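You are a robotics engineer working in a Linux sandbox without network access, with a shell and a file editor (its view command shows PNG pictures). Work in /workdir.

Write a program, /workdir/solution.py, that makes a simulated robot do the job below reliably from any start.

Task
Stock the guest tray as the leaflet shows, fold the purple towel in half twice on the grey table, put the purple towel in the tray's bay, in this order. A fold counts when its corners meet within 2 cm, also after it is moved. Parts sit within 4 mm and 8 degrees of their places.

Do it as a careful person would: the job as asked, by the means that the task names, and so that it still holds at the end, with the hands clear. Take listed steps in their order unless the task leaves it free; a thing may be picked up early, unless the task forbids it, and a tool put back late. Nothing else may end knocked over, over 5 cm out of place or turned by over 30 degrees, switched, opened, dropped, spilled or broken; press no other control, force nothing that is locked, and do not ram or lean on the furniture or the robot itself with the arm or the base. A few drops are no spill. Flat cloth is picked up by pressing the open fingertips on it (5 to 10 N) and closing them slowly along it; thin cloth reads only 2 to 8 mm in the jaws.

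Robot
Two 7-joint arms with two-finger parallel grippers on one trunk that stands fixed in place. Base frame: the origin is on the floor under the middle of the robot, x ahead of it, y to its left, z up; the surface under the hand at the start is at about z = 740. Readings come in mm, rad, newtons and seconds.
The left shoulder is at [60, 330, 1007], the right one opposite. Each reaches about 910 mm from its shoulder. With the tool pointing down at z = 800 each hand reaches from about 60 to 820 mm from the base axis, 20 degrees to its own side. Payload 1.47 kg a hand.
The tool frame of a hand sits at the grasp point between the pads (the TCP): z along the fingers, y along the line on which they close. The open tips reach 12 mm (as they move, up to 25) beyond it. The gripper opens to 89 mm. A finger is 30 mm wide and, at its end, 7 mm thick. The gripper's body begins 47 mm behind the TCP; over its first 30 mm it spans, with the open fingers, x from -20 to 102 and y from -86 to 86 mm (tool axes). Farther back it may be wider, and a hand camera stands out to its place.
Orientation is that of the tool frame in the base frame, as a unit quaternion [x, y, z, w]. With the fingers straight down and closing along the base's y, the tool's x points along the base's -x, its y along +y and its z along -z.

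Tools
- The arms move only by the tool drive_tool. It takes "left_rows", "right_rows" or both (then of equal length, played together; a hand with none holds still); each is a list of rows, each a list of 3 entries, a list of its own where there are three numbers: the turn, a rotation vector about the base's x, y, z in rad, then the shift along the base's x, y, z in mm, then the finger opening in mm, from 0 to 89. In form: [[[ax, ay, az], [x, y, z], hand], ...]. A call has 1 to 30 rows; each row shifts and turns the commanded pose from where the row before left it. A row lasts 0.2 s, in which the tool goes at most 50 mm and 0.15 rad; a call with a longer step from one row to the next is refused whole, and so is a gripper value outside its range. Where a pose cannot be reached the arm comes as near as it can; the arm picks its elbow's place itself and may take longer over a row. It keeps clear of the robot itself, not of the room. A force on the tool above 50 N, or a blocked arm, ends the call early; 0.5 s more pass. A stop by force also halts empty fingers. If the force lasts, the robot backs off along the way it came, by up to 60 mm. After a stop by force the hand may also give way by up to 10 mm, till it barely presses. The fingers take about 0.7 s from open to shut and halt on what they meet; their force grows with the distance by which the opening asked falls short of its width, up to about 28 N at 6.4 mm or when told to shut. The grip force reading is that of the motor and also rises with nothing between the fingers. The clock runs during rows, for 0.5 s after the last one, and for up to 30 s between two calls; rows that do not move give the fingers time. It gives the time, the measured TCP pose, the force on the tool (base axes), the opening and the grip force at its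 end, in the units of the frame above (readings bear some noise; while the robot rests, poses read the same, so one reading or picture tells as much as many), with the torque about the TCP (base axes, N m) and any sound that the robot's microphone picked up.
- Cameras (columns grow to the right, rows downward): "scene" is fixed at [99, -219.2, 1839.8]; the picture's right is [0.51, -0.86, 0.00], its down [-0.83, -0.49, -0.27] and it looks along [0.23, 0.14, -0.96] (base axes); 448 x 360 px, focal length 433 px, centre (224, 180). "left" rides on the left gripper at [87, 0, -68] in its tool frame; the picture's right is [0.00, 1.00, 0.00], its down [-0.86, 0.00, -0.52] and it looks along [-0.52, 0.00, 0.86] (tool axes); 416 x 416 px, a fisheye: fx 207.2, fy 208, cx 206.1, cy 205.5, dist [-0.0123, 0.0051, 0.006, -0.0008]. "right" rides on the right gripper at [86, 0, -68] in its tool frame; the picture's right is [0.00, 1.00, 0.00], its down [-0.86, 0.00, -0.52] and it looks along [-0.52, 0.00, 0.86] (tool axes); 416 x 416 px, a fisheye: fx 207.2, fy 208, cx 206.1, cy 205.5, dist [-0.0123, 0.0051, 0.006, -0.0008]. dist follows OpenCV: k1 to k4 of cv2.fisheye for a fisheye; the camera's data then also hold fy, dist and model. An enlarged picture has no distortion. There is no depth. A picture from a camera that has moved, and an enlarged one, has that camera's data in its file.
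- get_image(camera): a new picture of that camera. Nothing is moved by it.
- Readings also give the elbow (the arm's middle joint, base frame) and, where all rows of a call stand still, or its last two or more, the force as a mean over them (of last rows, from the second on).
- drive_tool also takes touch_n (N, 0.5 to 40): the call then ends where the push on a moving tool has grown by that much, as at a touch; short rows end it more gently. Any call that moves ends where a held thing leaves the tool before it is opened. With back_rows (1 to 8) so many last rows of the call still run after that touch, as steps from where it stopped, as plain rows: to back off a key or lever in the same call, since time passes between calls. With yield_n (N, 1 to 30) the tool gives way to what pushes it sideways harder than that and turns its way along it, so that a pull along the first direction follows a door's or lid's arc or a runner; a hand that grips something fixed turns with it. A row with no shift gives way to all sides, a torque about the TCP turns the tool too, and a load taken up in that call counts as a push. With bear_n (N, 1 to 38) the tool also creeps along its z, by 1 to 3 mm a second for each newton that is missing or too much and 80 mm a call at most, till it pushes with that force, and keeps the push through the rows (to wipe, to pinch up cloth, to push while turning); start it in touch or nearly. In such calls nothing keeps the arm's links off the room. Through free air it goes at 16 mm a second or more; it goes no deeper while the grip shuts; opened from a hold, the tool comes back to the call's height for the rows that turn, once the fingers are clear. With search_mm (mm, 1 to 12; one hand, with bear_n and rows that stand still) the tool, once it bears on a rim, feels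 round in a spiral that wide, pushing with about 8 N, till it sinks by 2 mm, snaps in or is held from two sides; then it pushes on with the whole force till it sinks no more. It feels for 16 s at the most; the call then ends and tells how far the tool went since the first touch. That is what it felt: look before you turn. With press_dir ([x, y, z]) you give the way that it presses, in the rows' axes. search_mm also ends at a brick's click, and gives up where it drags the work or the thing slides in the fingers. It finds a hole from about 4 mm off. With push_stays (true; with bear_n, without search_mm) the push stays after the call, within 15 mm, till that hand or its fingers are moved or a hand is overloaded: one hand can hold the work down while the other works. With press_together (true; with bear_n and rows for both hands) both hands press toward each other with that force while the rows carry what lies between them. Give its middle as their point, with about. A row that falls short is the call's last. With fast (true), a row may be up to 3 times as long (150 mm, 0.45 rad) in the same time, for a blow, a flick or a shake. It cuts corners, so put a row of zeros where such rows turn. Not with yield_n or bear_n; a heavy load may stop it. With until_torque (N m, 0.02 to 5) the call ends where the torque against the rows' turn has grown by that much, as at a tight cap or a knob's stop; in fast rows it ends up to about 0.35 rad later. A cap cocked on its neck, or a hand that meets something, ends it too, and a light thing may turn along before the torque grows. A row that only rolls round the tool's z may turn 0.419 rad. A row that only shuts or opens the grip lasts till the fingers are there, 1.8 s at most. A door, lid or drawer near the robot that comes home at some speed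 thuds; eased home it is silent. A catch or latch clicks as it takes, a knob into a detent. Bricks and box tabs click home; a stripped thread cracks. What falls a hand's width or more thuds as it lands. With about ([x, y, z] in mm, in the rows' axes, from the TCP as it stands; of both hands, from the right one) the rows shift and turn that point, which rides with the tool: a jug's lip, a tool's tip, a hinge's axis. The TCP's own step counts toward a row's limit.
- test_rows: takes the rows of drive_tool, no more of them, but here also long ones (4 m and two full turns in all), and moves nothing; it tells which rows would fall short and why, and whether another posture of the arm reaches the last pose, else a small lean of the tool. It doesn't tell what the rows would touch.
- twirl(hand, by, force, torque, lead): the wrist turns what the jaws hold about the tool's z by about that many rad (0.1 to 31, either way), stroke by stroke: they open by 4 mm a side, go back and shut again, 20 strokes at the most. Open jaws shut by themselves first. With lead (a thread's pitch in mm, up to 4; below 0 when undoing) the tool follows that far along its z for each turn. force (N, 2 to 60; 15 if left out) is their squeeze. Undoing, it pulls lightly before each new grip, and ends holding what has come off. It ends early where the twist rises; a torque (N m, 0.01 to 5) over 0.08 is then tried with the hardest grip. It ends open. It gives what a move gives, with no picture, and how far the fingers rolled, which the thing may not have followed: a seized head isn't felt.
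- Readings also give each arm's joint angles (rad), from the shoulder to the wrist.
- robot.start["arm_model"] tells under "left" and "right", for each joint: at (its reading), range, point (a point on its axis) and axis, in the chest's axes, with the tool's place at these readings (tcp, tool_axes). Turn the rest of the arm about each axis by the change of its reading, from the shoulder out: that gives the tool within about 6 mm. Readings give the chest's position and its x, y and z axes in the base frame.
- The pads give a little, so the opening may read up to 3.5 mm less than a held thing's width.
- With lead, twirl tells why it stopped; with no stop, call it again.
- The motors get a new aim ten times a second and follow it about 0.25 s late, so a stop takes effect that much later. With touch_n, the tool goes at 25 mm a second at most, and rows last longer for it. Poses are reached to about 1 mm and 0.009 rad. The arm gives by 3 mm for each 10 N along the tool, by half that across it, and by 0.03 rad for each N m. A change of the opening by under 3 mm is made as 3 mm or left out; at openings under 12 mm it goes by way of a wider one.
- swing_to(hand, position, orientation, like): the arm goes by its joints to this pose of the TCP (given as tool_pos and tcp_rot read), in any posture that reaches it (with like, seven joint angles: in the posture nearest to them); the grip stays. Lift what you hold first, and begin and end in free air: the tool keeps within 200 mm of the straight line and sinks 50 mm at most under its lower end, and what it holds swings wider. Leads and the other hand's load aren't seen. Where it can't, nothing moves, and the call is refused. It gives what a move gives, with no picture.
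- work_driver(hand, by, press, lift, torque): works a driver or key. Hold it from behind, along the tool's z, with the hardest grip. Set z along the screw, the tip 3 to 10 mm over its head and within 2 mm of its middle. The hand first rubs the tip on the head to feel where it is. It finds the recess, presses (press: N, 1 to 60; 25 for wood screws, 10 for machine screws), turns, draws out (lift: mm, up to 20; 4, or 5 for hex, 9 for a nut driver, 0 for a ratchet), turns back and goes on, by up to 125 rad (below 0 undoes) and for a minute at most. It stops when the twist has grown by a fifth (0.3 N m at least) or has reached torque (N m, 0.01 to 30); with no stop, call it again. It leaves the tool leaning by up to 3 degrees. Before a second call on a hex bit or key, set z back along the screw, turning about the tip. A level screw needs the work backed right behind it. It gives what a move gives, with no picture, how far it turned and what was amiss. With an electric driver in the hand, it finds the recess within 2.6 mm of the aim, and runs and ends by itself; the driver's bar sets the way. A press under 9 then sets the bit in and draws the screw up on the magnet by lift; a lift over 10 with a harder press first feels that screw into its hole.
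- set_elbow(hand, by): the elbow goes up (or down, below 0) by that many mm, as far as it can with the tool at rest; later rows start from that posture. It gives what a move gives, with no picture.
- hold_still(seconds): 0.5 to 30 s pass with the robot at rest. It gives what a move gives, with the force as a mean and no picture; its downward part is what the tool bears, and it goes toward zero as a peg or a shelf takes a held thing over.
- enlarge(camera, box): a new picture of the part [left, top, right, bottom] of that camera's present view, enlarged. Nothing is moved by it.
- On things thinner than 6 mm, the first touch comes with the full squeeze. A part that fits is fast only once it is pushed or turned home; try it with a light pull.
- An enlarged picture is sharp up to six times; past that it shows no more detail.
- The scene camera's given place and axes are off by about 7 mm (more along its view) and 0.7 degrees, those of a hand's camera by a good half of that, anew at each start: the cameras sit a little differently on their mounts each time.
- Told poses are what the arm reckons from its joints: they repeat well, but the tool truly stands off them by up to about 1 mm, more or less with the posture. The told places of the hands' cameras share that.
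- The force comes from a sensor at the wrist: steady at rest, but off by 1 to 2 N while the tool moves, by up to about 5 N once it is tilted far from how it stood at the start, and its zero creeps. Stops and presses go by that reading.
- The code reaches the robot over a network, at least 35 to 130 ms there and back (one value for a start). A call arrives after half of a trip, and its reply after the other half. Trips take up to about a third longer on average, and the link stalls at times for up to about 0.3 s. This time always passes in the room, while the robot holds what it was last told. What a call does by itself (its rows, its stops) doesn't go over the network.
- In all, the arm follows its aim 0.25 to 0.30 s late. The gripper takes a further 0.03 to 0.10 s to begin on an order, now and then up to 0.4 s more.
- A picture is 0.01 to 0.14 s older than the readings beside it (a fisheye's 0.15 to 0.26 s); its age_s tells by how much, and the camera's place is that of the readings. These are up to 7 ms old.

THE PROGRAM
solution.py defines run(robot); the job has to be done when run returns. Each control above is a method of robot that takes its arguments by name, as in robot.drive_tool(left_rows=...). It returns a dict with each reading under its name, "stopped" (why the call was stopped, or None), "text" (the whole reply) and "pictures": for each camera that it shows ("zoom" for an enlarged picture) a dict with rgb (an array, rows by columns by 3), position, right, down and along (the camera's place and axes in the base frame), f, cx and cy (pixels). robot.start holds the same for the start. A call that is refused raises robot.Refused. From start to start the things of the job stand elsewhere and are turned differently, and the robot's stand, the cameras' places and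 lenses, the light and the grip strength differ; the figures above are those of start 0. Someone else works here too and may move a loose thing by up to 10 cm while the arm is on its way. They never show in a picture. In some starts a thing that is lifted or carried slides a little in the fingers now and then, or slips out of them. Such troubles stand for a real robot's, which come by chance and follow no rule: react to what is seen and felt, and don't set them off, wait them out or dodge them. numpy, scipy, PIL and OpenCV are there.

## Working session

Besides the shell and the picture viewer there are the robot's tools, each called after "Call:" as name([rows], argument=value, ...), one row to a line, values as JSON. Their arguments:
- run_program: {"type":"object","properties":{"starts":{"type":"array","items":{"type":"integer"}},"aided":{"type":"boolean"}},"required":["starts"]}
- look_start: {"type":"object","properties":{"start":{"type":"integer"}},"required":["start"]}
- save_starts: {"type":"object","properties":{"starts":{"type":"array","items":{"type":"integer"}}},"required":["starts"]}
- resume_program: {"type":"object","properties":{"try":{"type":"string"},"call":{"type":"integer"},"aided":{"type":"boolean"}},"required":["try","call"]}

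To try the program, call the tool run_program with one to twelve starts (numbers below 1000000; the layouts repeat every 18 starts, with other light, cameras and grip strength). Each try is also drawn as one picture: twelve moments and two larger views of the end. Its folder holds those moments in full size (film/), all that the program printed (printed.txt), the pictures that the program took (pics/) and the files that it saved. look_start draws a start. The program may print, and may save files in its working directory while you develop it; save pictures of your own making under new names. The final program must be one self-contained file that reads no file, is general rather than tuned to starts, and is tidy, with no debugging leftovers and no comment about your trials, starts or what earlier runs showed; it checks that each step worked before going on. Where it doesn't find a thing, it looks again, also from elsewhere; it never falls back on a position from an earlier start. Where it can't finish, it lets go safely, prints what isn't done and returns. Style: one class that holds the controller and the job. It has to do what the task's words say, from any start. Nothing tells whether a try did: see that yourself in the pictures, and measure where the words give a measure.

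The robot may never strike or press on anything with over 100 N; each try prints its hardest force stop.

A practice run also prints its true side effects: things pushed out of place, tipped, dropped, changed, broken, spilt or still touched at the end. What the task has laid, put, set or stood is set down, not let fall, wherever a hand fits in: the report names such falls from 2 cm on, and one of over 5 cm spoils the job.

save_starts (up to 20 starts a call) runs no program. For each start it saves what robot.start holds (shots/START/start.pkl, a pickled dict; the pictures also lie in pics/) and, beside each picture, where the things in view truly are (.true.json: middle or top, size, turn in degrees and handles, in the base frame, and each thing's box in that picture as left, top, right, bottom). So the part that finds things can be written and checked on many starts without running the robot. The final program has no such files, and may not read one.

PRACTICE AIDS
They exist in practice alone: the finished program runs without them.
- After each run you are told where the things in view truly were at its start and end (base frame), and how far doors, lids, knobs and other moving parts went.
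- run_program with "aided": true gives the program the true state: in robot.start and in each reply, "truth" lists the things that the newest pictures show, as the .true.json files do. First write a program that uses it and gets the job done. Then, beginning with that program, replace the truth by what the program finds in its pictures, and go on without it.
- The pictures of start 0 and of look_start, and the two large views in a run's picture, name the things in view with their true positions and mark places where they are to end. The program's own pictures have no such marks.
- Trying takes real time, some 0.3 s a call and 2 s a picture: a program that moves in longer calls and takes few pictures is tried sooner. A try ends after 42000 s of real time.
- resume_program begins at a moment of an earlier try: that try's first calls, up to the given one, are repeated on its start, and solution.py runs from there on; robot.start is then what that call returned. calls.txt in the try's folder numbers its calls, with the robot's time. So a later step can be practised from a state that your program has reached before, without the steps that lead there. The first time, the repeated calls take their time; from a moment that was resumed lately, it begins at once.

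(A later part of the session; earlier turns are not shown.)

```bash
cd /workdir; ls; wc -l src/*; cat src/e_cloth.py; cat src/f_job.py
```

```text
__pycache__
build.sh
dev
mk.py
mont.py
pics
runs
shots
show.sh
solution.py
src
src_v1
start0
v
  140 src/a_geometry.py
   64 src/b_models.py
  196 src/c_vision.py
  264 src/d_find.py
  214 src/d_plan.py
   36 src/e_cloth.py
  564 src/f_job.py
 1478 total


# The room that the hands need between the flat towel and other things.
TOWEL_ROOM = {"board": 12, "tray": 30, "leaflet": 30}
CARRY = dict(s=32, reach=58, lean=0.25, lean2=0.25, x=-60, turn=0.1, way=((60, 125), (60, 98), (44, 62), (17, 30), (0, 3)), open=8)


def towel_lack(pose, things, brink):
    """How much room the flat towel lacks at a pose, for the fingers at its edges and the cameras beside it."""
    length, width, _ = 2 * SHAPES["towel"].half
    edges = outward(pose, along(rim(length, width, 4), 20)[0])
    cameras = outward(pose, ground_grid((0, 0), (length / 2 - 13, width / 2 + 87), 20, 70).reshape(-1, 3))
    lacks = [brink + 2 - edges[:, 0], 5 - gaps(cameras, things)]
    lacks += [TOWEL_ROOM.get(thing.name, 30) - gaps(edges, [thing]) for thing in things]
    return np.linalg.norm(np.maximum(np.concatenate(lacks), 0), 4)


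def towel_spot(towel, things, brink):
    """Where the flat towel should lie to be folded, or None if it lies well enough."""
    sides = [thing for thing in things if thing.name != "leaflet"]
    spot = min((frame((brink + 6 + towel.shape.half[0], y, TABLE)) for y in range(-300, 300, 4)),
               key=lambda pose: towel_lack(pose, sides, brink) + abs((pose - towel.pose)[1, 3]) / 40)
    return spot if towel_lack(towel.pose, things, brink) > towel_lack(spot, things, brink) + 7 else None


def pinching(tip, direction, side, lean, opening=0):
    """The tool pose that has a fingertip at a point, the other finger being behind it along a direction.

    The fingers lean into that direction, and the camera stands out to its left (side 1) or right (-1).
    """
    tool = pointing_down(tip, heading(direction) + side * np.pi / 2, np.cross(direction, UP) * lean)
    return shifted(backed(tool, fingertip(opening)), -opening / 2 * (direction * np.cos(lean) + UP * np.sin(lean)))


def at_height(point, height):
    return np.array([*point[:2], TABLE + height])


# --------------------------------------------------------------------------------------------- job

class GuestTrayJob:
    """Controls the robot and does the job. A step that goes wrong raises RuntimeError."""

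    def __init__(self, robot):
        self.robot = robot
        self.reading = dict(robot.start)
        self.openings = dict.fromkeys(HANDS, 89.0)
        self.cameras = {hand: SimpleNamespace(correction=np.eye(4), grey=None, lens=None) for hand in HANDS}
        self.things = {}
        self.seats = {}
        self.seated = set()
        self.brink = None
        self.load = None
        self.troubles = (RuntimeError, robot.Refused)

    def work(self):
        steps = [("look over the table", self.prepare), ("stock the tray", self.stock_tray),
                 ("fold the towel", self.fold_towel), ("put the towel in the bay", self.stow_towel)]
        try:
            while steps:
                steps[0][1]()
                steps.pop(0)
        except self.troubles as trouble:
            print(f"Not done: {', '.join(name for name, _ in steps)} ({trouble}).")
        for hand in HANDS:
            try:
                self.let_go(hand)
                self.park(hand)
            except self.troubles as trouble:
                print(f"The {hand} hand is not parked ({trouble}).")

    # ------------------------------------------------------------------------------------- moving

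    def pose(self, hand):
        return frame(self.reading[hand + "_tool_pos"], Rotation.from_quat(self.reading[hand + "_tcp_rot"]).as_matrix())

    def width(self, hand):
        return self.reading[hand + "_gripper_width"]

    def is_at(self, hand, pose, slack=4):
        now = self.pose(hand)
        return np.linalg.norm((now - pose)[:3, 3]) < slack and np.linalg.norm(turn_between(now, pose)) < slack / 80

    def is_tucked(self):
        """Whether the left elbow leans inward, away from the wall beside it."""
        arm = turn(UP * bearing("left", self.pose("left")[:3, 3]))
        return (self.reading["left_elbow"] - SHOULDERS["left"]) @ arm[:, 1] < -45

    def rows(self, paths, opening=None, step=45, swing=0.14):
        """Rows that lead the tools together through their lists of poses."""
        rows, last = {hand: [] for hand in paths}, {hand: self.pose(hand) for hand in paths}
        for index, poses in enumerate(zip(*paths.values())):
            moves = [(turn_between(last[hand], pose), (pose - last[hand])[:3, 3]) for hand, pose in zip(paths, poses)]
            count = 1 + int((np.linalg.norm(moves, axis=2) / [swing, step]).max())
            for hand, pose, move in zip(paths, poses, moves):
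                grip = self.openings[hand] if opening is None else opening[index] if np.ndim(opening) else opening
                rows[hand] += [[*(np.array(move) / count).tolist(), float(grip)]] * count
                last[hand] = pose
        return rows

    def drive(self, paths, opening=None, step=45, **options):
        """Play paths; tells whether a touch that was asked for ended them."""
        rows = self.rows(paths, opening, step)
        for first in range(0, len(next(iter(rows.values()))), 30):
            chunks = {hand: each[first:first + 30] for hand, each in rows.items()}
            self.reading = self.robot.drive_tool(**{hand + "_rows": each for hand, each in chunks.items()}, **options)
            self.openings.update({hand: each[-1][2] for hand, each in chunks.items()})
            if self.reading["stopped"]:
                if "touch_n" in options and "as much as was asked" in self.reading["stopped"]:
                    return True
                raise RuntimeError(self.reading["stopped"])
        return False

    def set_grip(self, hand, opening):
        self.drive({hand: [self.pose(hand)] * 2}, opening)

    def swing(self, hand, pose):
        """Go to a pose in free air by the joints, into the arm's handiest posture."""
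        side, tuck = (1, 0.8) if hand == "left" else (-1, 0.4)
        like = np.array([-side * bearing(hand, pose[:3, 3]) - tuck, -0.4, tuck, 2.3, 0.15, 1.2,
                         side * posture(hand, pose)[1]])
        self.reading = self.robot.swing_to(hand=hand, position=pose[:3, 3].tolist(), like=like.tolist(),
                                           orientation=Rotation.from_matrix(pose[:3, :3]).as_quat().tolist())
        if self.reading["stopped"]:
            raise RuntimeError(self.reading["stopped"])

    def travel(self, hand, end, opening=None):
        """Go to a pose, passing over everything unless it is close by."""
        load = self.load if self.load and self.load.hand == hand else None
        if hand == "left" and not self.is_tucked():
            self.drive({hand: [shifted(raised(self.pose(hand), load), UP * 30)]}, opening)
            self.swing(hand, self.pose(hand))
        path = [end] if self.is_at(hand, end, 25) else route(hand, self.pose(hand), end, load)
        self.drive({hand: path[:-1] + [shifted(end, UP * 6), end, end]}, opening)
        if not self.is_at(hand, end):
            self.drive({hand: [raised(self.pose(hand), load)]})
            self.swing(hand, shifted(raised(end, load), UP * 50))
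            self.drive({hand: [end, end]})
        if not self.is_at(hand, end):
            raise RuntimeError(f"the {hand} arm falls short")

    def station(self, x, y, angle, z):
        """A pose above the table, with room left between the arm and the wall."""
        limit = self.things["walls"].pose[1, 3] - 130 if "walls" in self.things else 300
        return pointing_down((x, min(y, limit), z), np.radians(angle))

    def park(self, hand):
        pose = self.station(*PARKING[hand], 1040)
        if not self.is_at(hand, pose, 30):
            self.travel(hand, pose, 89)

    def use(self, hand):
        """Get the other hand out of this one's way."""
        self.park(HANDS[hand == "left"])

    def let_go(self, hand):
        """Set down what a hand still holds, open it and lift it clear."""
        if self.openings[hand] < self.width(hand) - 2:
            pose = self.pose(hand)
            self.drive({hand: [shifted(pose, UP * min(0, TABLE + 27 - pose[2, 3]))]}, step=3, touch_n=3)
            self.set_grip(hand, min(89, self.width(hand) + 12))
        self.load = None if self.load and self.load.hand == hand else self.load
        self.drive({hand: [raised(self.pose(hand))]}, step=25)

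    def can_do(self, plan, poses):
        """Whether the arm reaches some poses in turn and keeps off the leaflet, the walls and the other hand."""
        path, last = [], self.pose(plan.hand)
        for pose in poses:
            path, last = path + route(plan.hand, last, pose, plan), pose
        points = np.concatenate([np.r_[outward(pose, gripper_points(50)), forearm_points(pose)] for pose in path])
        rows = self.rows({plan.hand: path}, step=999, swing=9)[plan.hand]
        other = self.pose(HANDS[plan.hand == "left"])
        return (gaps(points, [self.things["leaflet"], self.things["walls"]]).min() > 0
                and np.linalg.norm((points - other[:3, 3])[:, :2], axis=1).min() > 70
                and "every row is in reach" in self.robot.test_rows(**{plan.hand + "_rows": rows})["text"])

    # ------------------------------------------------------------------------------------ looking

    def look(self, hand, thing=None, margin=15):
        """A wide view from a hand, or one enlarged round a thing."""
        camera, tool = self.cameras[hand], self.pose(hand)
        if thing is None:
            reply = self.robot.get_image(camera=hand)
        else:
            pixels = project(SimpleNamespace(**{**vars(camera.lens), "tool": tool}),
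                             outward(thing.pose, box_corners(thing.shape.half + [margin, margin, 0])))
            half = np.clip(np.ptp(pixels, axis=0).max() / 2, 36, 150)
            middle = np.clip((pixels.min(0) + pixels.max(0)) / 2, half, len(camera.lens.room) - half)
            reply = self.robot.enlarge(camera=hand, box=[int(edge) for edge in (*(middle - half), *(middle + half))])
        view = make_view(next(iter(reply["pictures"].values())), camera, tool, self.width(hand))
        camera.lens = camera.lens or view
        return view

    def others(self, name):
        return [thing for thing in self.things.values() if thing.name != name]

    def note(self, thing):
        """Take note of where a thing is; what sits in the tray goes with it."""
        if thing.name == "tray" and self.seated:
            move = thing.pose @ inverse(self.things["tray"].pose)
            for name in self.seated:
                self.things[name].pose = move @ self.things[name].pose
        self.things[thing.name] = thing

    def survey(self):
        """Wide views of the whole table, by hand."""
        views = {hand: [] for hand in HANDS}
        for hand in HANDS:
            self.travel(hand, self.station(*SURVEY[hand][0], 935), 89)
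        for stations in zip(*SURVEY.values()):
            ends = [self.station(*station, 935) for station in stations]
            self.drive({hand: glide(hand, self.pose(hand), end, 3) + [end] for hand, end in zip(HANDS, ends)}, 89)
            for hand in HANDS:
                views[hand].append(self.look(hand))
        return views

    def look_around(self, hand, place):
        """Wide views of a place from three sides."""
        offset = place[:2] - SHOULDERS[hand][:2]
        x, y = SHOULDERS[hand][:2] + unit(offset) * np.clip(np.linalg.norm(offset), 300, 600)
        views = []
        for swivel in np.array([80, 0, -80]) * (1 if posture(hand, self.pose(hand))[1] > 0 else -1):
            pose = self.station(min(x, 500), y, np.degrees(heading(offset)) + swivel, 950)
            self.travel(hand, raised(pose, self.load), None if self.load else 89)
            views.append(self.look(hand))
        return views

    def search(self, name, hand):
        """Find a thing again: round where it was, and failing that all over the table."""
        place, others = self.things[name].pose[:3, 3], self.others(name)
        skip = [] if name == "tray" else [self.things["tray"]]
        self.use(hand)
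        views = self.look_around(hand, place)
        thing = find(name, views, (place[:2], 170), others, skip)
        if name in PARTS:
            unmoved = refit_resting(name, self.things[name].pose, views, others)
            thing = unmoved if unmoved.rating > (thing.rating if thing else SURE) else thing
        if not thing and not self.load:
            views = sum(self.survey().values(), [])
            thing = find(name, views, TABLE_ZONE, others, skip) or find(name, views, TABLE_ZONE, others)
        if not thing:
            raise RuntimeError(f"the {name} is not to be seen")
        self.note(thing)

    def prepare(self):
        """Bring the arms into a handy posture, true the cameras and find everything."""
        self.swing("right", pointing_down((400, -380, 1000), 0))
        self.swing("left", pointing_down((400, 290, 1000), -np.pi / 2))
        self.note(find_walls([self.look("left")]))
        views = self.survey()
        for hand in HANDS:
            calibrate_on_fingers(views[hand])
        everywhere = views["left"] + views["right"]
        self.note(find_walls(views["left"]))
        for name in ("tray", *ROUND, "soap", "dish", "rack", "board"):
            hand, zone = ("right", TRAY_ZONE) if name == "tray" else ("left", PARTS_ZONE)
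            others = self.others(name)
            skip = [thing for thing in others if thing.name == "tray"]
            thing = find(name, views[hand], zone, others, skip) or find(name, everywhere, TABLE_ZONE, others, skip)
            self.things[name] = thing or make_thing(name, frame([*zone[0], TABLE]))
            if not thing:
                self.search(name, hand)
        for hand, names in (("right", ["tray"]), ("left", [*ROUND, "soap", "rack"])):
            fit([self.things[name] for name in names], views[hand], list(self.things.values()), (2, 1.5, 1),
                LEVEL_DOUBT if hand == "right" else FREE_DOUBT, camera=self.cameras[hand])
        self.note(find_leaflet(everywhere, self.things["tray"]))
        self.brink = find_brink(everywhere)
        self.seats = find_seats(self.things["tray"], views["right"])
        towel = find_towel(everywhere, 6)
        if towel:
            self.note(towel)
        for name in PARTS:
            thing = refit_resting(name, self.things[name].pose, views["left"], self.others(name))
            if thing.rating > SURE:
                self.note(thing)

    # ----------------------------------------------------------------------------------- stocking

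    def stock_tray(self):
        for name in PARTS:
            self.stock(name)

    def stock(self, name):
        """Bring a part into its seat, by way of a free spot where the right hand can't do it at once."""
< truncated lines 308-349 >
...   def pick(self, plan):
        """Take a part after a close look; tells whether it still lay as the plan supposed."""
        hand, name = plan.hand, plan.name
        self.travel(hand, shifted(backed(plan.take, 20), UP * 40), plan.opening)
        before = self.things[name]
        thing = refit_resting(name, before.pose, [self.look(hand, before)], self.others(name))
        if thing.rating < SURE:
            raise RuntimeError(f"the {name} is gone")
        self.note(thing)
        take = nearest_turn(name, thing.pose, before.pose) @ inverse(plan.hold)
        if (misfit(name, thing.pose, before.pose) > (6, 6, 0.14)).any():
            return False
        self.drive({hand: [shifted(backed(take, 20), UP * 20)]})
        if self.drive({hand: [backed(take, 20), take]}, step=4, touch_n=5) and not self.is_at(hand, take):
            raise RuntimeError(f"the fingers met something at the {name}")
        self.set_grip(hand, plan.width - 10)
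        if abs(self.width(hand) - plan.width + 1) > 4:
            raise RuntimeError(f"the {name} is not between the fingers")
        self.load, self.seated = plan, self.seated - {name}
        self.drive({hand: [shifted(self.pose(hand), UP * 25)]}, step=12)
        return True

    def measure_load(self, with_tray):
        """See how the held part sits in the fingers and, from the same place, where the tray is."""
        load, tool = self.load, self.pose(self.load.hand)
        guess = make_thing(load.name, tool @ load.hold)
        views = [self.look(load.hand, guess, 25)]
        slides = [tool @ frame(UP * down, turn([0, pitch, 0])) @ inverse(tool)
                  for down, pitch in ((0, 0), (7, 0), (3, 0.2), (3, -0.2))]
        thing = refit_expected(load.name, guess.pose, views, self.others(load.name), slides,
                               doubt=(5, 0.6, 5, 0.02, 0.2, 0.02), axes=tool[:3, :3])
        if thing.rating < SURE:
            raise RuntimeError(f"the {load.name} does not show in the hand")
        self.note(thing)
        load.hold = inverse(tool) @ thing.pose
        if with_tray:
            self.measure_tray(load.hand, views)

    def measure_tray(self, hand, views):
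        tray = refit("tray", self.things["tray"].pose, views + [self.look(hand)], self.others("tray"))
        if tray.rating > SURE:
            self.note(tray)
        else:
            self.search("tray", hand)

    def put(self, direct):
        """Lower the held part into its seat, or else at a free spot; tells whether it went down."""
        load, name, hand = self.load, self.load.name, self.load.hand
        entry = 18 if direct and name in ("rack", *ROUND) else 6
        for _ in range(6):
            load.take, others = self.pose(hand), self.others(name)
            plan = next((plan for place in ([self.seat(name)] if direct else free_spots(name, others))
                         for plan in placings(load, place, others, direct)[:6] if self.can_do(plan, [plan.put])), None)
            if not plan:
                break
            self.travel(hand, shifted(plan.put, UP * (entry + 14)))
            self.measure_load(direct)
            goal = nearest_turn(name, self.seat(name) if direct else plan.goal, self.things[name].pose)
            sideways, _, angle = misfit(name, self.things[name].pose, goal)
            if sideways < 5 and angle < 0.12 and self.lower(goal, entry, direct):
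                return True
        if not direct:
            raise RuntimeError(f"no room to set the {name} down")
        return False

    def lower(self, goal, entry, direct):
        """Line the held part up over a goal, lower it until it touches and let go if it is down."""
        load, hand = self.load, self.load.hand
        put = goal @ inverse(load.hold)
        tips = outward(put, gripper_points(round(load.width)))[:, 2].min()
        drop = max(0, TABLE + TIP_FLOOR.get(load.name, 0) * direct - tips)
        above = shifted(put, UP * (entry + 5))
        for _ in range(2):
            if not self.is_at(hand, above, 0.8):
                self.drive({hand: [above, above]}, step=10)
        self.drive({hand: [shifted(put, UP * (drop or -2 - 4 * (not direct)))]}, step=1.5, touch_n=3.5)
        limit = put[2, 3] + drop + (3 if direct and load.name == "dish" else 7)
        if direct and load.name in ("dish", *ROUND) and self.pose(hand)[2, 3] > limit:
            self.feel(hand)
        if self.pose(hand)[2, 3] > limit:
            self.drive({hand: [above]}, step=10)
            return False
        self.set_grip(hand, load.width + 8)
        self.load, self.things[load.name].pose = None, goal
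        self.drive({hand: [backed(self.pose(hand), 20), shifted(backed(self.pose(hand), 20), UP * 40)]}, step=15)
        return True

    def feel(self, hand):
        """Feel round for the hole on whose rim the held part bears."""
        self.reading = self.robot.drive_tool(**{hand + "_rows": self.rows({hand: [self.pose(hand)] * 2})[hand]},
                                             bear_n=8, search_mm=4, press_dir=[0, 0, -1])

    def check(self, hand, name):
        """Look at a part that was set down, and whether it sits in its seat."""
        self.set_grip(hand, 89)
        views = [self.look(hand, self.things[name], 25)]
        pose = self.things[name].pose
        tilts = [pose @ frame(UP * 4, turn(lean)) @ inverse(pose)
                 for lean in ([0, 0, 0], [0.2, 0, 0], [-0.2, 0, 0], [0, 0.15, 0], [0, -0.15, 0])]
        thing = refit_expected(name, pose, views, self.others(name), tilts)
        if thing.rating < SURE:
            raise RuntimeError(f"the {name} is not where it was set down")
        self.note(thing)
        if (misfit(name, thing.pose, self.seat(name)) < (3, 3.5, 0.11)).all():
            self.seated.add(name)

    # -------------------------------------------------------------------------------------- towel

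    def look_at_towel(self):
        """Find the towel from both sides, and tell how many times it is folded."""
        for _ in range(3):
            pose = self.things["towel"].pose
            x, y = np.clip(pose[:2, 3], (340, -250), (500, 200))
            for hand, side in sorted(zip(HANDS, (1, -1)), key=lambda pair: pair[1] * (self.pose(pair[0])[1, 3] - y)):
                self.travel(hand, self.station(x, y + 105 * side, 90 * side, 935), 89)
            views = [self.look(hand) for hand in HANDS]
            towel = find_towel(views, 5) or find_towel(sum(self.survey().values(), []), 5)
            if not towel:
                raise RuntimeError("the towel is not to be seen")
            shares = towel.size / (2 * SHAPES["towel"].half[:2])
            folds = int((shares < 0.75).sum())
            self.note(find_towel(views, 5 + 4 * folds) or towel)
            if np.linalg.norm((towel.pose - pose)[:2, 3]) < 40:
                break
        return folds

    def fold_towel(self):
        last = "it does not lie right"
        for _ in range(9):
            try:
                folds = self.look_at_towel()
                if folds == 2:
                    return
                if folds == 1:
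                    self.fold_left()
                elif not self.arrange_towel():
                    self.fold_near()
            except self.troubles as trouble:
                last = trouble
                for hand in HANDS:
                    self.let_go(hand)
        raise RuntimeError(f"the towel is not folded: {last}")

    def arrange_towel(self):
        """Slide the flat towel to where there is room to fold it; tells whether that was needed."""
        towel, others = self.things["towel"], self.others("towel")
        spot = towel_spot(towel, others, self.brink)
        if spot is None:
            return False
        way = inward(towel.pose, spot[:3, 3])[:2]
        lead = way / max(15, np.abs(way).max()) * (towel.size / 2 - 60)
        point, move = outward(towel.pose, [*lead, 9 + fingertip(50)]), spot @ inverse(towel.pose)
        options = [(hand, pointing_down(point, yaw)) for hand in HANDS for yaw in np.arange(4) * np.pi / 2]
        hand, start = min(options, key=lambda option: sum(
            strain(option[0], pose) + crowding(pose, 50, others) for pose in (option[1], move @ option[1])))
        self.use(hand)
        self.travel(hand, start, 50)
        self.drive({hand: [start] * 4 + [move @ start] * 2}, step=8, bear_n=4)
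        self.drive({hand: [shifted(self.pose(hand), UP * 40)]}, step=20)
        towel.pose = spot
        return True

    def fingertip_place(self, hand, direction):
        """Where the fingertip is that is foremost along a direction."""
        pose, width = self.pose(hand), self.width(hand)
        return outward(pose, [0, np.sign(pose[:3, 1] @ direction) * width / 2, fingertip(width)])

    def pinch(self, grips, direction, reach, lean, layers):
        """Press on the towel at some reach inside an edge, and sweep that edge up into the jaws.

        grips gives for each hand its place, its camera's side and the corner that this camera checks.
        """
        towel, opening = self.things["towel"], (reach + 10) / np.cos(lean)
        height = max({1: 9, 2: 17, 4: 32}[layers], 6 + opening * np.sin(lean))

        def poses(opening):
            return {hand: pinching(at_height(place, height), direction, side, lean, opening)
                    for hand, (place, side, _) in grips.items()}
        for hand, pose in poses(opening).items():
            self.travel(hand, shifted(pose, UP * 50), opening)
        self.drive({hand: [pose, pose] for hand, pose in poses(opening).items()}, step=20)
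        seen = find_towel([self.look(hand) for hand in grips], 2 + 3 * layers, heading(towel.pose[:3, 0]))
        self.compare(seen, [corner for *_, corner in grips.values()])
        openings = [opening] * 6 + [*np.linspace(opening, 5 + 3 * layers, 9)]
        self.drive({hand: [poses(each)[hand] for each in openings + openings[-1:] * 2] for hand in grips},
                   openings + [0, 0], bear_n=7)
        self.check_hold(grips, layers)

    def compare(self, seen, corners):
        if not seen or np.abs(seen.corners - self.things["towel"].corners)[corners, :2].max() > 18:
            raise RuntimeError("the towel has moved")

    def check_hold(self, hands, layers):
        if min(self.width(hand) for hand in hands) < 2.2 * layers:
            raise RuntimeError("the towel is not between the fingers")

    def release(self, sides, direction, lean, opening, floor):
        """Open the jaws backward from their foremost fingers, above a floor, and lift them off the towel."""
        paths = {}
        openings = np.linspace(max(self.width(hand) for hand in sides), opening, 7)[1:]
        for hand, side in sides.items():
            tip = self.fingertip_place(hand, direction)
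            paths[hand] = [pinching([*tip[:2], max(tip[2], TABLE + floor + (each + 7) * np.sin(lean))],
                                    direction, side, lean, each) for each in openings]
        self.drive(paths, openings)
        self.load = None
        self.drive({hand: [shifted(self.pose(hand), UP * 90)] for hand in sides}, step=25)

    def turn_over(self, ends, direction, leans, rise):
        """Lead the pinched edge in an arc to where each hand's end and camera's side are given."""
        paths = {}
        for hand, (end, side) in ends.items():
            start = backed(self.pose(hand), -fingertip(0))[:3, 3]
            paths[hand] = [pinching(start + (end - start) * (1 - np.cos(angle)) / 2 + UP * rise * np.sin(angle),
                                    direction, side, np.interp(angle, (0, np.pi), leans))
                           for angle in np.linspace(0, np.pi, 11)[1:]]
        self.drive(paths, step=30)

    def fold_near(self):
        """Lay the far edge on the near one, with both hands."""
        towel = self.things["towel"]
        near_left, near_right, far_right, far_left = towel.corners
        ahead, left = towel.pose[:3, 0], towel.pose[:3, 1]
        self.pinch({"left": (far_left - 25 * left - 35 * ahead, -1, 3),
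                    "right": (far_right + 25 * left - 35 * ahead, 1, 2)}, -ahead, 35, 0, 1)
        self.turn_over({"left": (at_height(near_left - 17 * left + 43 * ahead, 17), -1),
                        "right": (at_height(near_right + 33 * left + 43 * ahead, 17), 1)}, -ahead, (0, -0.1), 95)
        self.check_hold(HANDS, 1)
        self.release({"left": 1, "right": -1}, ahead, 0.1, 47, 7)
        towel.pose = shifted(towel.pose, -ahead * towel.size[0] / 4)

    def fold_left(self):
        """Lay the right edge on the left one."""
        towel = self.things["towel"]
        near_left, near_right, far_right, far_left = towel.corners
        ahead, left = towel.pose[:3, 0], towel.pose[:3, 1]
        width = (near_left + far_left - near_right - far_right) @ left / 2
        edge = outward(towel.pose, [inward(towel.pose, towel.corners)[:2, 0].mean() + 75, -width / 2, 0])
        self.use("right")
        self.pinch({"right": (edge + 48 * left, -1, 2)}, left, 48, 0.1, 2)
        self.turn_over({"right": (at_height(edge + (width - 48) * left, 30), -1)}, left, (0.1, -0.3), 70)
        self.check_hold(["right"], 2)
        self.release({"right": 1}, -left, 0.3, 68, 14)
        towel.pose = shifted(towel.pose, left * width / 4)

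    def stow_towel(self):
        C = CARRY
        towel, hand, lean = self.things["towel"], "right", C["lean"]
        left, back = towel.pose[:3, 1], towel.size[0] / 2 - C["s"]
        place = outward(towel.pose, [-back, 0, 0])

        def laying(side, way):
            bay = self.things["tray"].pose @ frame((C["x"], 0, 7), turn(UP * (-np.pi / 2 - C["turn"])))
            return [pinching(outward(bay, [-back, out - 8, 13 + up]), bay[:3, 1], side, lean) for out, up in way]
        self.use(hand)
        side = min((-1, 1), key=lambda side: strain(hand, pinching(place, left, side, lean)) + sum(
            strain(hand, pose) + crowding(shifted(pose, UP * 12), 50, self.others("towel")) for pose in laying(side, C["way"][-3:])))
        self.pinch({hand: (place, side, 2 if side < 0 else 1)}, left, C["reach"], lean, 4)
        self.load = SimpleNamespace(name="bundle", hand=hand, hold=frame(UP * 90))
        self.drive({hand: [shifted(self.pose(hand), left * out + UP * up) for out, up in ((13, 38), (45, 91), (58, 121))]},
                   step=20)
        self.travel(hand, raised(laying(side, C["way"])[0], self.load))
        self.check_hold([hand], 4)
        self.measure_tray(hand, [])
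        self.lay(hand, laying(side, C["way"]))
        direction = turn(UP * -C["turn"]) @ self.things["tray"].pose[:3, 0]
        self.release({hand: side}, direction, lean, (C["reach"] + C["open"]) / np.cos(lean), 9)
        self.note(find_towel(self.look_around(hand, outward(self.things["tray"].pose, [-55, 0, 0])), 20))

    def lay(self, hand, path):
        self.drive({hand: path}, step=20)


def run(robot):
    GuestTrayJob(robot).work()
```

```bash
cd /workdir; cat src/a_geometry.py src/b_models.py
```

```text
"""Stock the guest tray, fold the purple towel twice and lay it in the tray's bay.

Lengths are in mm and angles in rad. A pose is a 4x4 matrix. Everything is found with the hand
cameras, by fitting the outlines of simple solid models to the edges in their pictures.
"""
from functools import lru_cache
from itertools import permutations, product
from types import SimpleNamespace

import cv2
import numpy as np
from scipy import fft, ndimage
from scipy.spatial.transform import Rotation

TABLE = 740.0
UP = np.array([0.0, 0.0, 1.0])
HANDS = ("left", "right")


# ---------------------------------------------------------------------------------------- geometry

def unit(vector):
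    vector = np.asarray(vector, float)
    return vector / (np.linalg.norm(vector, axis=-1, keepdims=True) + 1e-12)


def wrap(angle):
    return (angle + np.pi) % (2 * np.pi) - np.pi


def heading(vector):
    return np.arctan2(vector[1], vector[0])


def turn(vector):
    return Rotation.from_rotvec(vector).as_matrix()


def turn_between(first, second):
    """The rotation vector, in base axes, that takes one pose's orientation to another's."""
    return Rotation.from_matrix(second[:3, :3] @ first[:3, :3].T).as_rotvec()


def arc_between(first, second):
    """The shortest rotation vector that takes one direction to another."""
    axis = np.cross(first, second)
    return unit(axis) * np.arctan2(np.linalg.norm(axis), first @ second)


def frame(position=(0, 0, 0), rotation=np.eye(3)):
    pose = np.eye(4)
    pose[:3, :3], pose[:3, 3] = rotation, position
    return pose


def shifted(pose, shift):
    return frame(pose[:3, 3] + shift, pose[:3, :3])


def inverse(pose):
    return frame(-pose[:3, 3] @ pose[:3, :3], pose[:3, :3].T)


def outward(pose, points):
    """Points given in a pose's frame, as seen from outside it."""
    return np.asarray(points) @ pose[:3, :3].T + pose[:3, 3]


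def inward(pose, points):
    return (np.asarray(points) - pose[:3, 3]) @ pose[:3, :3]


def block(x, y, z, radius=0):
    """An upright box with rounded corners, from its spans: middle, half sizes and radius."""
    spans = np.array([x, y, z], float)
    return np.r_[spans.mean(1), np.ptp(spans, axis=1) / 2, radius]


def box_corners(half):
    return np.array(list(product((-1, 1), repeat=3))) * half


def distance(blocks, points):
    """Signed distance from points to the nearest of some blocks."""
    out = np.abs(points[..., None, :] - blocks[:, :3]) - blocks[:, 3:6]
    radius = blocks[:, 6]
    x, y, z = out[..., 0] + radius, out[..., 1] + radius, out[..., 2]
    side = np.hypot(np.maximum(x, 0), np.maximum(y, 0)) + np.minimum(np.maximum(x, y), 0) - radius
    return (np.hypot(np.maximum(side, 0), np.maximum(z, 0)) + np.minimum(np.maximum(side, z), 0)).min(-1)


def rim(length, width, z, radius=0, x=0, y=0):
    """The corners of a level rectangle with rounded corners."""
    angles = np.linspace(0, np.pi / 2, 7 if radius else 1)
    points = []
    for quarter, (sx, sy) in enumerate(((1, 1), (-1, 1), (-1, -1), (1, -1))):
        for angle in angles + quarter * np.pi / 2:
            points.append([x + sx * (length / 2 - radius) + radius * np.cos(angle),
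                           y + sy * (width / 2 - radius) + radius * np.sin(angle), z])
    return np.array(points)


def circle(radius, z, x=0, y=0):
    return rim(2 * radius, 2 * radius, z, radius, x, y)


def along(corners, spacing):
    """Evenly spaced points on a closed polygon, and its direction at each."""
    steps = np.roll(corners, -1, 0) - corners
    lengths = np.linalg.norm(steps, axis=1)
    ends = np.cumsum(lengths)
    places = np.arange(spacing / 2, ends[-1], spacing)
    side = np.searchsorted(ends, places)
    directions = unit(steps[side])
    return corners[side] + directions * (places - ends[side] + lengths[side])[:, None], directions


def surface_points(blocks, spacing):
    points = []
    for solid in blocks:
        for z in np.linspace(-solid[5], solid[5], int(2 * solid[5] / spacing) + 2):
            points.append(along(rim(*2 * solid[3:5], solid[2] + z, solid[6], *solid[:2]), spacing / 2)[0])
    return np.concatenate(points)


def fingertip(opening):
    """How far the fingertips reach beyond the TCP."""
    return float(np.interp(opening, [0, 15, 28, 44, 56, 70, 89], [24.6, 25.2, 25.1, 23.7, 22, 18.8, 12.5]))


def gripper_blocks(opening):
    """The gripper, its camera and the wrist, in the tool frame."""
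    tip, gap = fingertip(opening), opening / 2
    blocks = [block((-20, 37), (-52, 52), (-150, -47), 15), block((30, 102), (-26, 26), (-112, -47)),
              block((-53, -30), (-25, 25), (-115, -75)), block((-52, 52), (-52, 52), (-290, -140), 50)]
    for side in (-1, 1):
        for wide, thick, near, far in ((15, 8, 0, 10), (15, 12, 10, 30), (16, 20, 30, 40), (19, 30, 40, 52),
                                       (19, 41, 52, 85)):
            blocks.append(block((-wide, wide), (side * gap, side * (gap + thick)), (tip - far, tip - near)))
    return np.array(blocks)


# ------------------------------------------------------------------------------------------ models

def make_shape(blocks, hulls=(), lines=(), spacing=3.0, halo=1.5, **more):
    """Blocks give the bulk, hulls the silhouette and lines the edges that show from above."""
    blocks = np.array(blocks)
    return SimpleNamespace(blocks=blocks, hulls=[np.concatenate(hull) for hull in hulls], lines=list(lines),
                           half=(np.abs(blocks[:, :3]) + blocks[:, 3:6]).max(0), spacing=spacing, halo=halo, **more)


def make_thing(name, pose):
    return SimpleNamespace(name=name, shape=SHAPES[name], pose=pose, support=0.0, seen=0, rating=0.0)


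BOTTLES = ("yellow", "pink", "green")
FLAT = ("dish", "rack", "soap")
ROUND = (*BOTTLES, "mug")
PARTS = (*FLAT, *ROUND)
GROUNDS = ("board", "towel", "tray")
SURE = 0.3
RINGS = ((87.5, 101.9), (123.1, 61.8), (51.9, 61.8))
SEATS = {"dish": (87.5, -85.7, 28), "rack": (87.5, -85.7, 26.5), "soap": (87.5, -85.7, 45), "mug": (87.5, -5.4, 48)}
SLATS = (-30, -10, 10, 30)
# Hue, its tolerance (both in degrees) and the least saturation, in Lab colours with the table as grey.
COLOURS = {"yellow": (89, 10, 0.45), "pink": (16, 22, 0.2), "green": (136, 20, 0.25), "mug": (-90, 22, 0.1),
           "soap": (69, 8, 0.39), "board": (70, 12, 0.18), "towel": (-48, 16, 0.22), "cream": (70, 60, 0.032)}
SHAPES = {
    "fingers": make_shape(
        [block((0, 1), (0, 1), (-99, -98))], spacing=1.5,
        hulls=[[rim(28.8, 6.5, 11.7, 0, -1.1, 49.05 * side), rim(28.8, 9, -12, 0, -1.1, 50.3 * side)] for side in (-1, 1)]),
    "tray": make_shape(
        [block((-145, 145), (-125, 125), (0, 7)), block((30, 145), (-125, 125), (0, 24.5)),
         block((-145, -139), (-125, 125), (0, 24.5)), block((-145, 30), (119, 125), (0, 24.5)),
         block((-145, 30), (-125, -119), (0, 24.5))], halo=-1,
        lines=[circle(radius, 25.25, *ring) for ring in RINGS for radius in (20.7, 15.5)]
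        + [circle(26.7, 24.6, 87.5, -5.4), rim(90.5, 60.3, 25, 0, 87.5, -85.7), rim(115, 173, 25, 0, 87.5, 38.3)]),
    "board": make_shape([block((-150, 150), (-85, 85), (0, 9))], lines=[rim(300, 170, 9)], spacing=6.0, halo=-1),
    "leaflet": make_shape([block((0.5 * z - 3, 200), (-250, 250), (z, z + 30)) for z in range(0, 270, 30)]),
    "walls": make_shape([block((-900, 900), span, (0, 900)) for span in ((15, 500), (-1950, -1470))]),
    "towel": make_shape([block((-173, 173), (-123, 123), (0, 4))], halo=-9),
    "bundle": make_shape([block((-60, 60), (-60, 60), (-65, 65))]),
    "dish": make_shape(
        [block((-42.5, 42.5), (-28, 28), (-9, -6), 8)]
        + [block((-37, 37), (25.4 * side, 28 * side), (-9, 9)) for side in (-1, 1)]
        + [block((39.9 * side, 42.5 * side), (-23, 23), (-9, 9)) for side in (-1, 1)],
        hulls=[[rim(85, 56, 8.6, 8), rim(84, 55, -8, 8)]], lines=[rim(85, 56, 8.6, 8), rim(79.8, 50.8, 9, 6)]),
    "rack": make_shape(
        [block((x - 5, x + 5), (-22, 22), (0, 4.5)) for x in SLATS]
        + [block((-35, 35), (y - 3, y + 3), (-4.5, 0)) for y in (-15, 15)],
        lines=[rim(9.6, 43.8, 4.5, x=x) for x in SLATS]),
    "soap": make_shape(
        [block((-31, 31), (-20, 20), (-7, 7), 8), block((-25, 25), (-14, 14), (-13, 13), 3)],
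        hulls=[[rim(45 + 17 * np.cos(a), 23 + 17 * np.cos(a), side * (5 + 8 * np.sin(a)), 0.1 + 8.5 * np.cos(a))
                for a in np.linspace(0, np.pi / 2, 5) for side in (-1, 1)]]),
    "mug": make_shape(
        [block((-28.3, 28.3), (-28.3, 28.3), (20, 41), 28.3), block((-25, 25), (-25, 25), (-41, 20), 25)],
        hulls=[[circle(28.6, 41), circle(25, -41)]], lines=[circle(28.6, 41), circle(25.5, 41)]),
    **dict.fromkeys(BOTTLES, make_shape(
        [block((-14, 14), (-14, 14), (-41, 22), 14), block((-10, 10), (-10, 10), (22, 41), 10)],
        hulls=[[circle(13, -41), circle(14, -38), circle(14, 21), circle(10.4, 26)],
               [circle(10.3, 27), circle(10.3, 40.6)]],
        lines=[circle(10.3, 40.6)], spacing=2.0)),
}
```

```bash
cd /workdir; sed -n 228,285p src/f_job.py; cat src/c_vision.py
```

```text
            fit([self.things[name] for name in names], views[hand], list(self.things.values()), (2, 1.5, 1),
                LEVEL_DOUBT if hand == "right" else FREE_DOUBT, camera=self.cameras[hand])
        self.note(find_leaflet(everywhere, self.things["tray"]))
        self.brink = find_brink(everywhere)
        self.seats = find_seats(self.things["tray"], views["right"])
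        towel = find_towel(everywhere, 6)
        if towel:
            self.note(towel)
        for name in PARTS:
            thing = refit_resting(name, self.things[name].pose, views["left"], self.others(name))
            if thing.rating > SURE:
                self.note(thing)

    # ----------------------------------------------------------------------------------- stocking

    def stock_tray(self):
        for name in PARTS:
            self.stock(name)

    def stock(self, name):
        """Bring a part into its seat, by way of a free spot where the right hand can't do it at once."""
        last = "it does not sit right"
        for _ in range(9):
            plan = self.plan(name, True) or self.plan(self.nearest_loose(name), False)
            if not plan:
                raise RuntimeError(f"no way to take the {name}")
            try:
                if self.pick(plan):
                    if not (plan.direct and self.put(True)):
                        self.put(False)
                    self.check(plan.hand, plan.name)
            except self.troubles as trouble:
                last = trouble
                self.let_go(plan.hand)
                self.search(plan.name, plan.hand)
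            if name in self.seated:
                return
        raise RuntimeError(f"the {name} is not in its place: {last}")

    def seat(self, name):
        return self.things["tray"].pose @ self.seats[name]

    def nearest_loose(self, name):
        return min((other for other in PARTS if other != name and other not in self.seated), default=name,
                   key=lambda other: np.linalg.norm((self.things[other].pose - self.things[name].pose)[:2, 3]))

    def plan(self, name, to_seat):
        """The best way to take a part and to set it down in its seat or at a free spot, or None."""
        others = self.others(name)
        takes = [take for hand in HANDS for take in takings(hand, self.things[name], others)[:10]]
        plans = [plan for take in takes if to_seat and take.hand == "right"
                 for plan in placings(take, self.seat(name), others, True)[:2]]
        for spot in free_spots(name, others) or [None]:
            if spot is not None:
                plans += [plan for take in takes for plan in placings(take, spot, others, False)[:1]]
            for plan in sorted(plans, key=lambda plan: plan.cost)[:20]:
                self.use(plan.hand)
                if self.can_do(plan, [plan.take, plan.put]):


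# ------------------------------------------------------------------------------------------ vision

# How far the shift and the turn of a free thing, and of one that rests level, may be from a guess.
FREE_DOUBT = (9, 9, 5, 0.1, 0.1, 0.3)
LEVEL_DOUBT = (9, 9, 0.01, 1e-4, 1e-4, 0.3)


def eye_pose(view):
    return view.tool @ view.camera.correction @ view.mount


def project(view, points):
    """Pixel places of points; those behind the camera land far outside the picture."""
    x, y, z = np.moveaxis(inward(eye_pose(view), points), -1, 0)
    if view.fisheye is None:
        scale = 1 / np.maximum(z, 1e-3)
    else:
        off = np.hypot(x, y) + 1e-9
        angle = np.minimum(np.arctan2(off, z), 1.6)
        square, (k1, k2, k3, k4) = angle * angle, view.fisheye
        scale = angle * (1 + square * (k1 + square * (k2 + square * (k3 + square * k4)))) / off
    return np.stack([x * scale, y * scale], -1) * view.focal + view.centre


def sample(image, pixels):
    places = np.clip(pixels - 0.5, -9, 999).astype(np.float32)
    return cv2.remap(image, places, None, cv2.INTER_LINEAR)


def make_view(picture, camera, tool, opening):
    """A picture with its camera, in Lab colours, and the part of it that shows the room."""
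    axes = Rotation.from_matrix(np.array([picture[name] for name in ("right", "down", "along")]).T).as_matrix()
    view = SimpleNamespace(mount=inverse(tool) @ frame(picture["position"], axes), camera=camera, tool=tool,
                           focal=np.array([picture["f"], picture.get("fy", picture["f"])]),
                           centre=np.array([picture["cx"], picture["cy"]]),
                           fisheye=np.array(picture["dist"]) if picture.get("model") else None)
    rgb = cv2.GaussianBlur(np.asarray(picture["rgb"], np.float32), (0, 0), 0.7)
    rows, columns = np.indices(rgb.shape[:2])
    room = np.ones(rgb.shape[:2], np.uint8)
    if view.fisheye is not None:
        room[np.hypot(columns - view.centre[0], rows - view.centre[1]) > 1.07 * view.focal[0]] = 0
        room[rows > view.centre[1] + 0.6 * view.focal[1]] = 0
    for solid in gripper_blocks(opening)[4:]:
        corners = solid[:3] + box_corners(solid[3:6] + 1)
        pixels = np.clip(project(view, outward(tool, corners)), -9999, 9999)
        cv2.fillConvexPoly(room, cv2.convexHull(pixels.astype(np.int32)), 0)
    view.room = cv2.erode(room, np.ones((5, 5), np.uint8), borderValue=0).astype(np.float32)
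    if camera.grey is None:
        camera.grey = table_grey(view, rgb)
    view.rgb = rgb * (0.55 / camera.grey)
    view.lab = cv2.cvtColor(np.clip(view.rgb * 0.75, 0, 1), cv2.COLOR_RGB2Lab)
    view.colours = {}
    return view


def table_grey(view, rgb):
    """The colour of the grey table in a wide picture: the commonest of its pale colours."""
    ground = ground_grid(eye_pose(view)[:2, 3], 260, 5, TABLE)
    pixels = project(view, ground)
    colours = sample(rgb, pixels)[sample(view.room, pixels) > 0.5]
    pale = colours[(np.ptp(colours, axis=1) < 0.27 * colours.max(1)) & (colours.max(1) > 60)]
    pale = pale[pale.sum(1) >= np.percentile(pale.sum(1), 35)]
    return np.median(pale, 0).astype(np.float32)


def ground_grid(middle, reach, cell, z):
    """A level grid of points; x grows with the column and y with the row."""
    x, y = np.meshgrid(*(at + np.arange(-far, far + cell / 2, cell) for at, far in zip(middle, np.ones(2) * reach)))
    return np.stack([x, y, np.full_like(x, z, float)], -1)


def outline(shape, eye):
    """Points and directions of the edges that a shape shows to an eye in its own frame."""
    loops = [line for line in shape.lines if eye[2] > line[0, 2] + 5 or not shape.hulls]
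    for hull in shape.hulls:
        rays = hull - eye
        ahead = unit(rays.mean(0))
        right = unit(np.cross(ahead, [0.31, 0.55, 0.13]))
        flat = rays @ np.c_[right, np.cross(ahead, right)] / np.maximum(rays @ ahead, 1)[:, None]
        loops.append(hull[cv2.convexHull(flat.astype(np.float32), returnPoints=False)[:, 0]])
    points, directions = zip(*(along(loop, shape.spacing) for loop in loops))
    return np.concatenate(points), np.concatenate(directions)


def in_sight(view, points, thing, others):
    """Which points on a thing are hidden neither by the gripper, nor by itself or others."""
    seen = sample(view.room, project(view, points)[None])[0] > 0.5
    eye = eye_pose(view)[:3, 3]
    rays = points[:, None] + unit(eye - points)[:, None] * np.r_[2.5, 5, 8:130:7][:, None]
    for other in [thing] + [other for other in others if other is not thing]:
        local = inward(other.pose, rays[seen])
        near = (np.abs(local) < other.shape.half + 3).all(-1)
        hidden = np.zeros(near.shape, bool)
        hidden[near] = distance(other.shape.blocks, local[near]) < (-0.7 if other is thing else other.shape.halo)
        seen[seen] = ~hidden.any(1)
    return seen


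def match_edges(view, thing, others, reach):
    """For each visible point of a thing's outline, the likeliest edge within reach in a picture.

    Gives the points, the growth of their image offset per mm, that offset and the edge's clearness.
    """
    points, directions = outline(thing.shape, inward(thing.pose, eye_pose(view)[:3, 3]))
    points, directions = outward(thing.pose, points), directions @ thing.pose[:3, :3].T
    seen = in_sight(view, points, thing, others)
    if seen.sum() < 8:
        return None
    points, directions = points[seen], directions[seen]
    pixels = project(view, points)
    slopes = project(view, points[:, None] + np.eye(3)) - pixels[:, None]
    tangents = unit(np.einsum("ni,nij->nj", directions, slopes))
    normals = tangents[:, ::-1] * [-1, 1]
    growth = np.einsum("nij,nj->ni", slopes, normals)
    span = max(2.0, reach * np.median(np.linalg.norm(growth, axis=1)))
    steps = np.arange(-np.ceil(span) - 2, np.ceil(span) + 3)
    strips = [sample(view.lab, (pixels + side * tangents)[:, None] + normals[:, None] * steps[:, None])
              for side in (-1.5, 0, 1.5)]
    across = np.linalg.norm(np.gradient(sum(strips) / 3, axis=1), axis=2)
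    lengthwise = np.linalg.norm(strips[2] - strips[0], axis=2) / 3
    before, middle, after = across[:, :-2], across[:, 1:-1], across[:, 2:]
    strength = np.maximum(middle - 1.5 * lengthwise[:, 1:-1], 0) ** 2
    clearness = strength / (strength + 0.8 ** 2) * ((middle >= before) & (middle > after))
    best = np.argmax(clearness * middle ** 0.3 * np.exp(-2 * (steps[1:-1] / span) ** 2), axis=1)
    before, middle, after, clearness = (v[np.arange(len(best)), best] for v in (before, middle, after, clearness))
    offset = steps[1:-1][best] + np.clip((after - before) / (2 * (2 * middle - before - after) + 1e-6), -1, 1)
    return points, growth, offset, clearness


def fit(things, views, others=(), reaches=(5, 3, 2, 1.2, 1), doubt=FREE_DOUBT, axes=np.eye(3), camera=None):
    """Move things until their outlines lie on the edges in the views, and rate each by its support.

    doubt tells how far shift and turn, in the given axes, may depart from the first guess. With a
    camera, the place of that camera on its hand is found too.
    """
    size = 6 * len(things) + 6
    stiffness = np.diag(1 / np.r_[np.tile(doubt, len(things)), np.ones(6)] ** 2)
    frames = np.kron(np.eye(size // 3), axes)
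    stiffness = frames @ stiffness @ frames.T
    if camera:
        stiffness[-6:, -6:] = camera.stiffness
    gone = np.zeros(size)
    for reach in reaches:
        equations, offsets, weights, spans = [], [], [], []
        for index, thing in enumerate(things):
            support = count = 0
            for view in views:
                matches = match_edges(view, thing, others, reach)
                if matches is None:
                    continue
                points, growth, offset, clearness = matches
                scale = np.linalg.norm(growth, axis=1)
                noise = np.hypot(0.4, 0.2 * scale)
                rows = np.zeros((len(points), size))
                rows[:, 6 * index:6 * index + 6] = np.c_[growth, np.cross(points - thing.pose[:3, 3], growth)]
                if view.camera is camera:
                    local = growth @ view.tool[:3, :3]
                    rows[:, -6:] = -np.c_[local, np.cross(inward(view.tool, points), local)]
                equations.append(rows / noise[:, None])
                offsets.append(offset / noise)
                weights.append(clearness / 6)
                spans.append(np.maximum(1, reach * scale / noise / 3))
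                support += np.sum(clearness * np.exp(-(offset / noise / 2.5) ** 2))
                count += len(points)
            thing.support, thing.seen = support / (count + 15), count
        if not equations:
            return None
        equations, offsets, weights, spans = map(np.concatenate, (equations, offsets, weights, spans))
        step = np.zeros(size)
        for tighten in (2, 1, 1, 1):
            weighted = equations.T * (weights / (1 + ((equations @ step - offsets) / spans / tighten) ** 2))
            firmness = weighted @ equations + stiffness
            step = np.linalg.solve(firmness, weighted @ offsets - stiffness @ gone)
        gone += step
        for thing, move in zip(things, step.reshape(-1, 6)):
            thing.pose = frame(thing.pose[:3, 3] + move[:3], turn(move[3:]) @ thing.pose[:3, :3])
        if camera:
            camera.correction = frame(step[-6:-3], turn(step[-3:])) @ camera.correction
    return firmness[-6:, -6:]


def calibrate_on_fingers(views):
    """Find a camera's place from its open fingers, which alone stay dark in all its wide pictures."""
    view = SimpleNamespace(**vars(views[0]))
    camera = view.camera
    lightness = np.minimum(np.max([each.lab[..., 0] for each in views], 0), 30)
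    view.lab, view.room = np.dstack([lightness] * 3), np.ones_like(view.room)
    fingers = make_thing("fingers", view.tool)
    camera.stiffness = np.diag(1 / np.array([6, 4, 6, 0.002, 0.002, 0.003]) ** 2)
    firmness = fit([fingers], [view], reaches=(14, 10, 7, 5, 3, 2, 1), doubt=[1e-4] * 3 + [1e-6] * 3, camera=camera)
    if fingers.support > 0.35:
        camera.stiffness = 4 * firmness
    else:
        camera.correction = np.eye(4)
```

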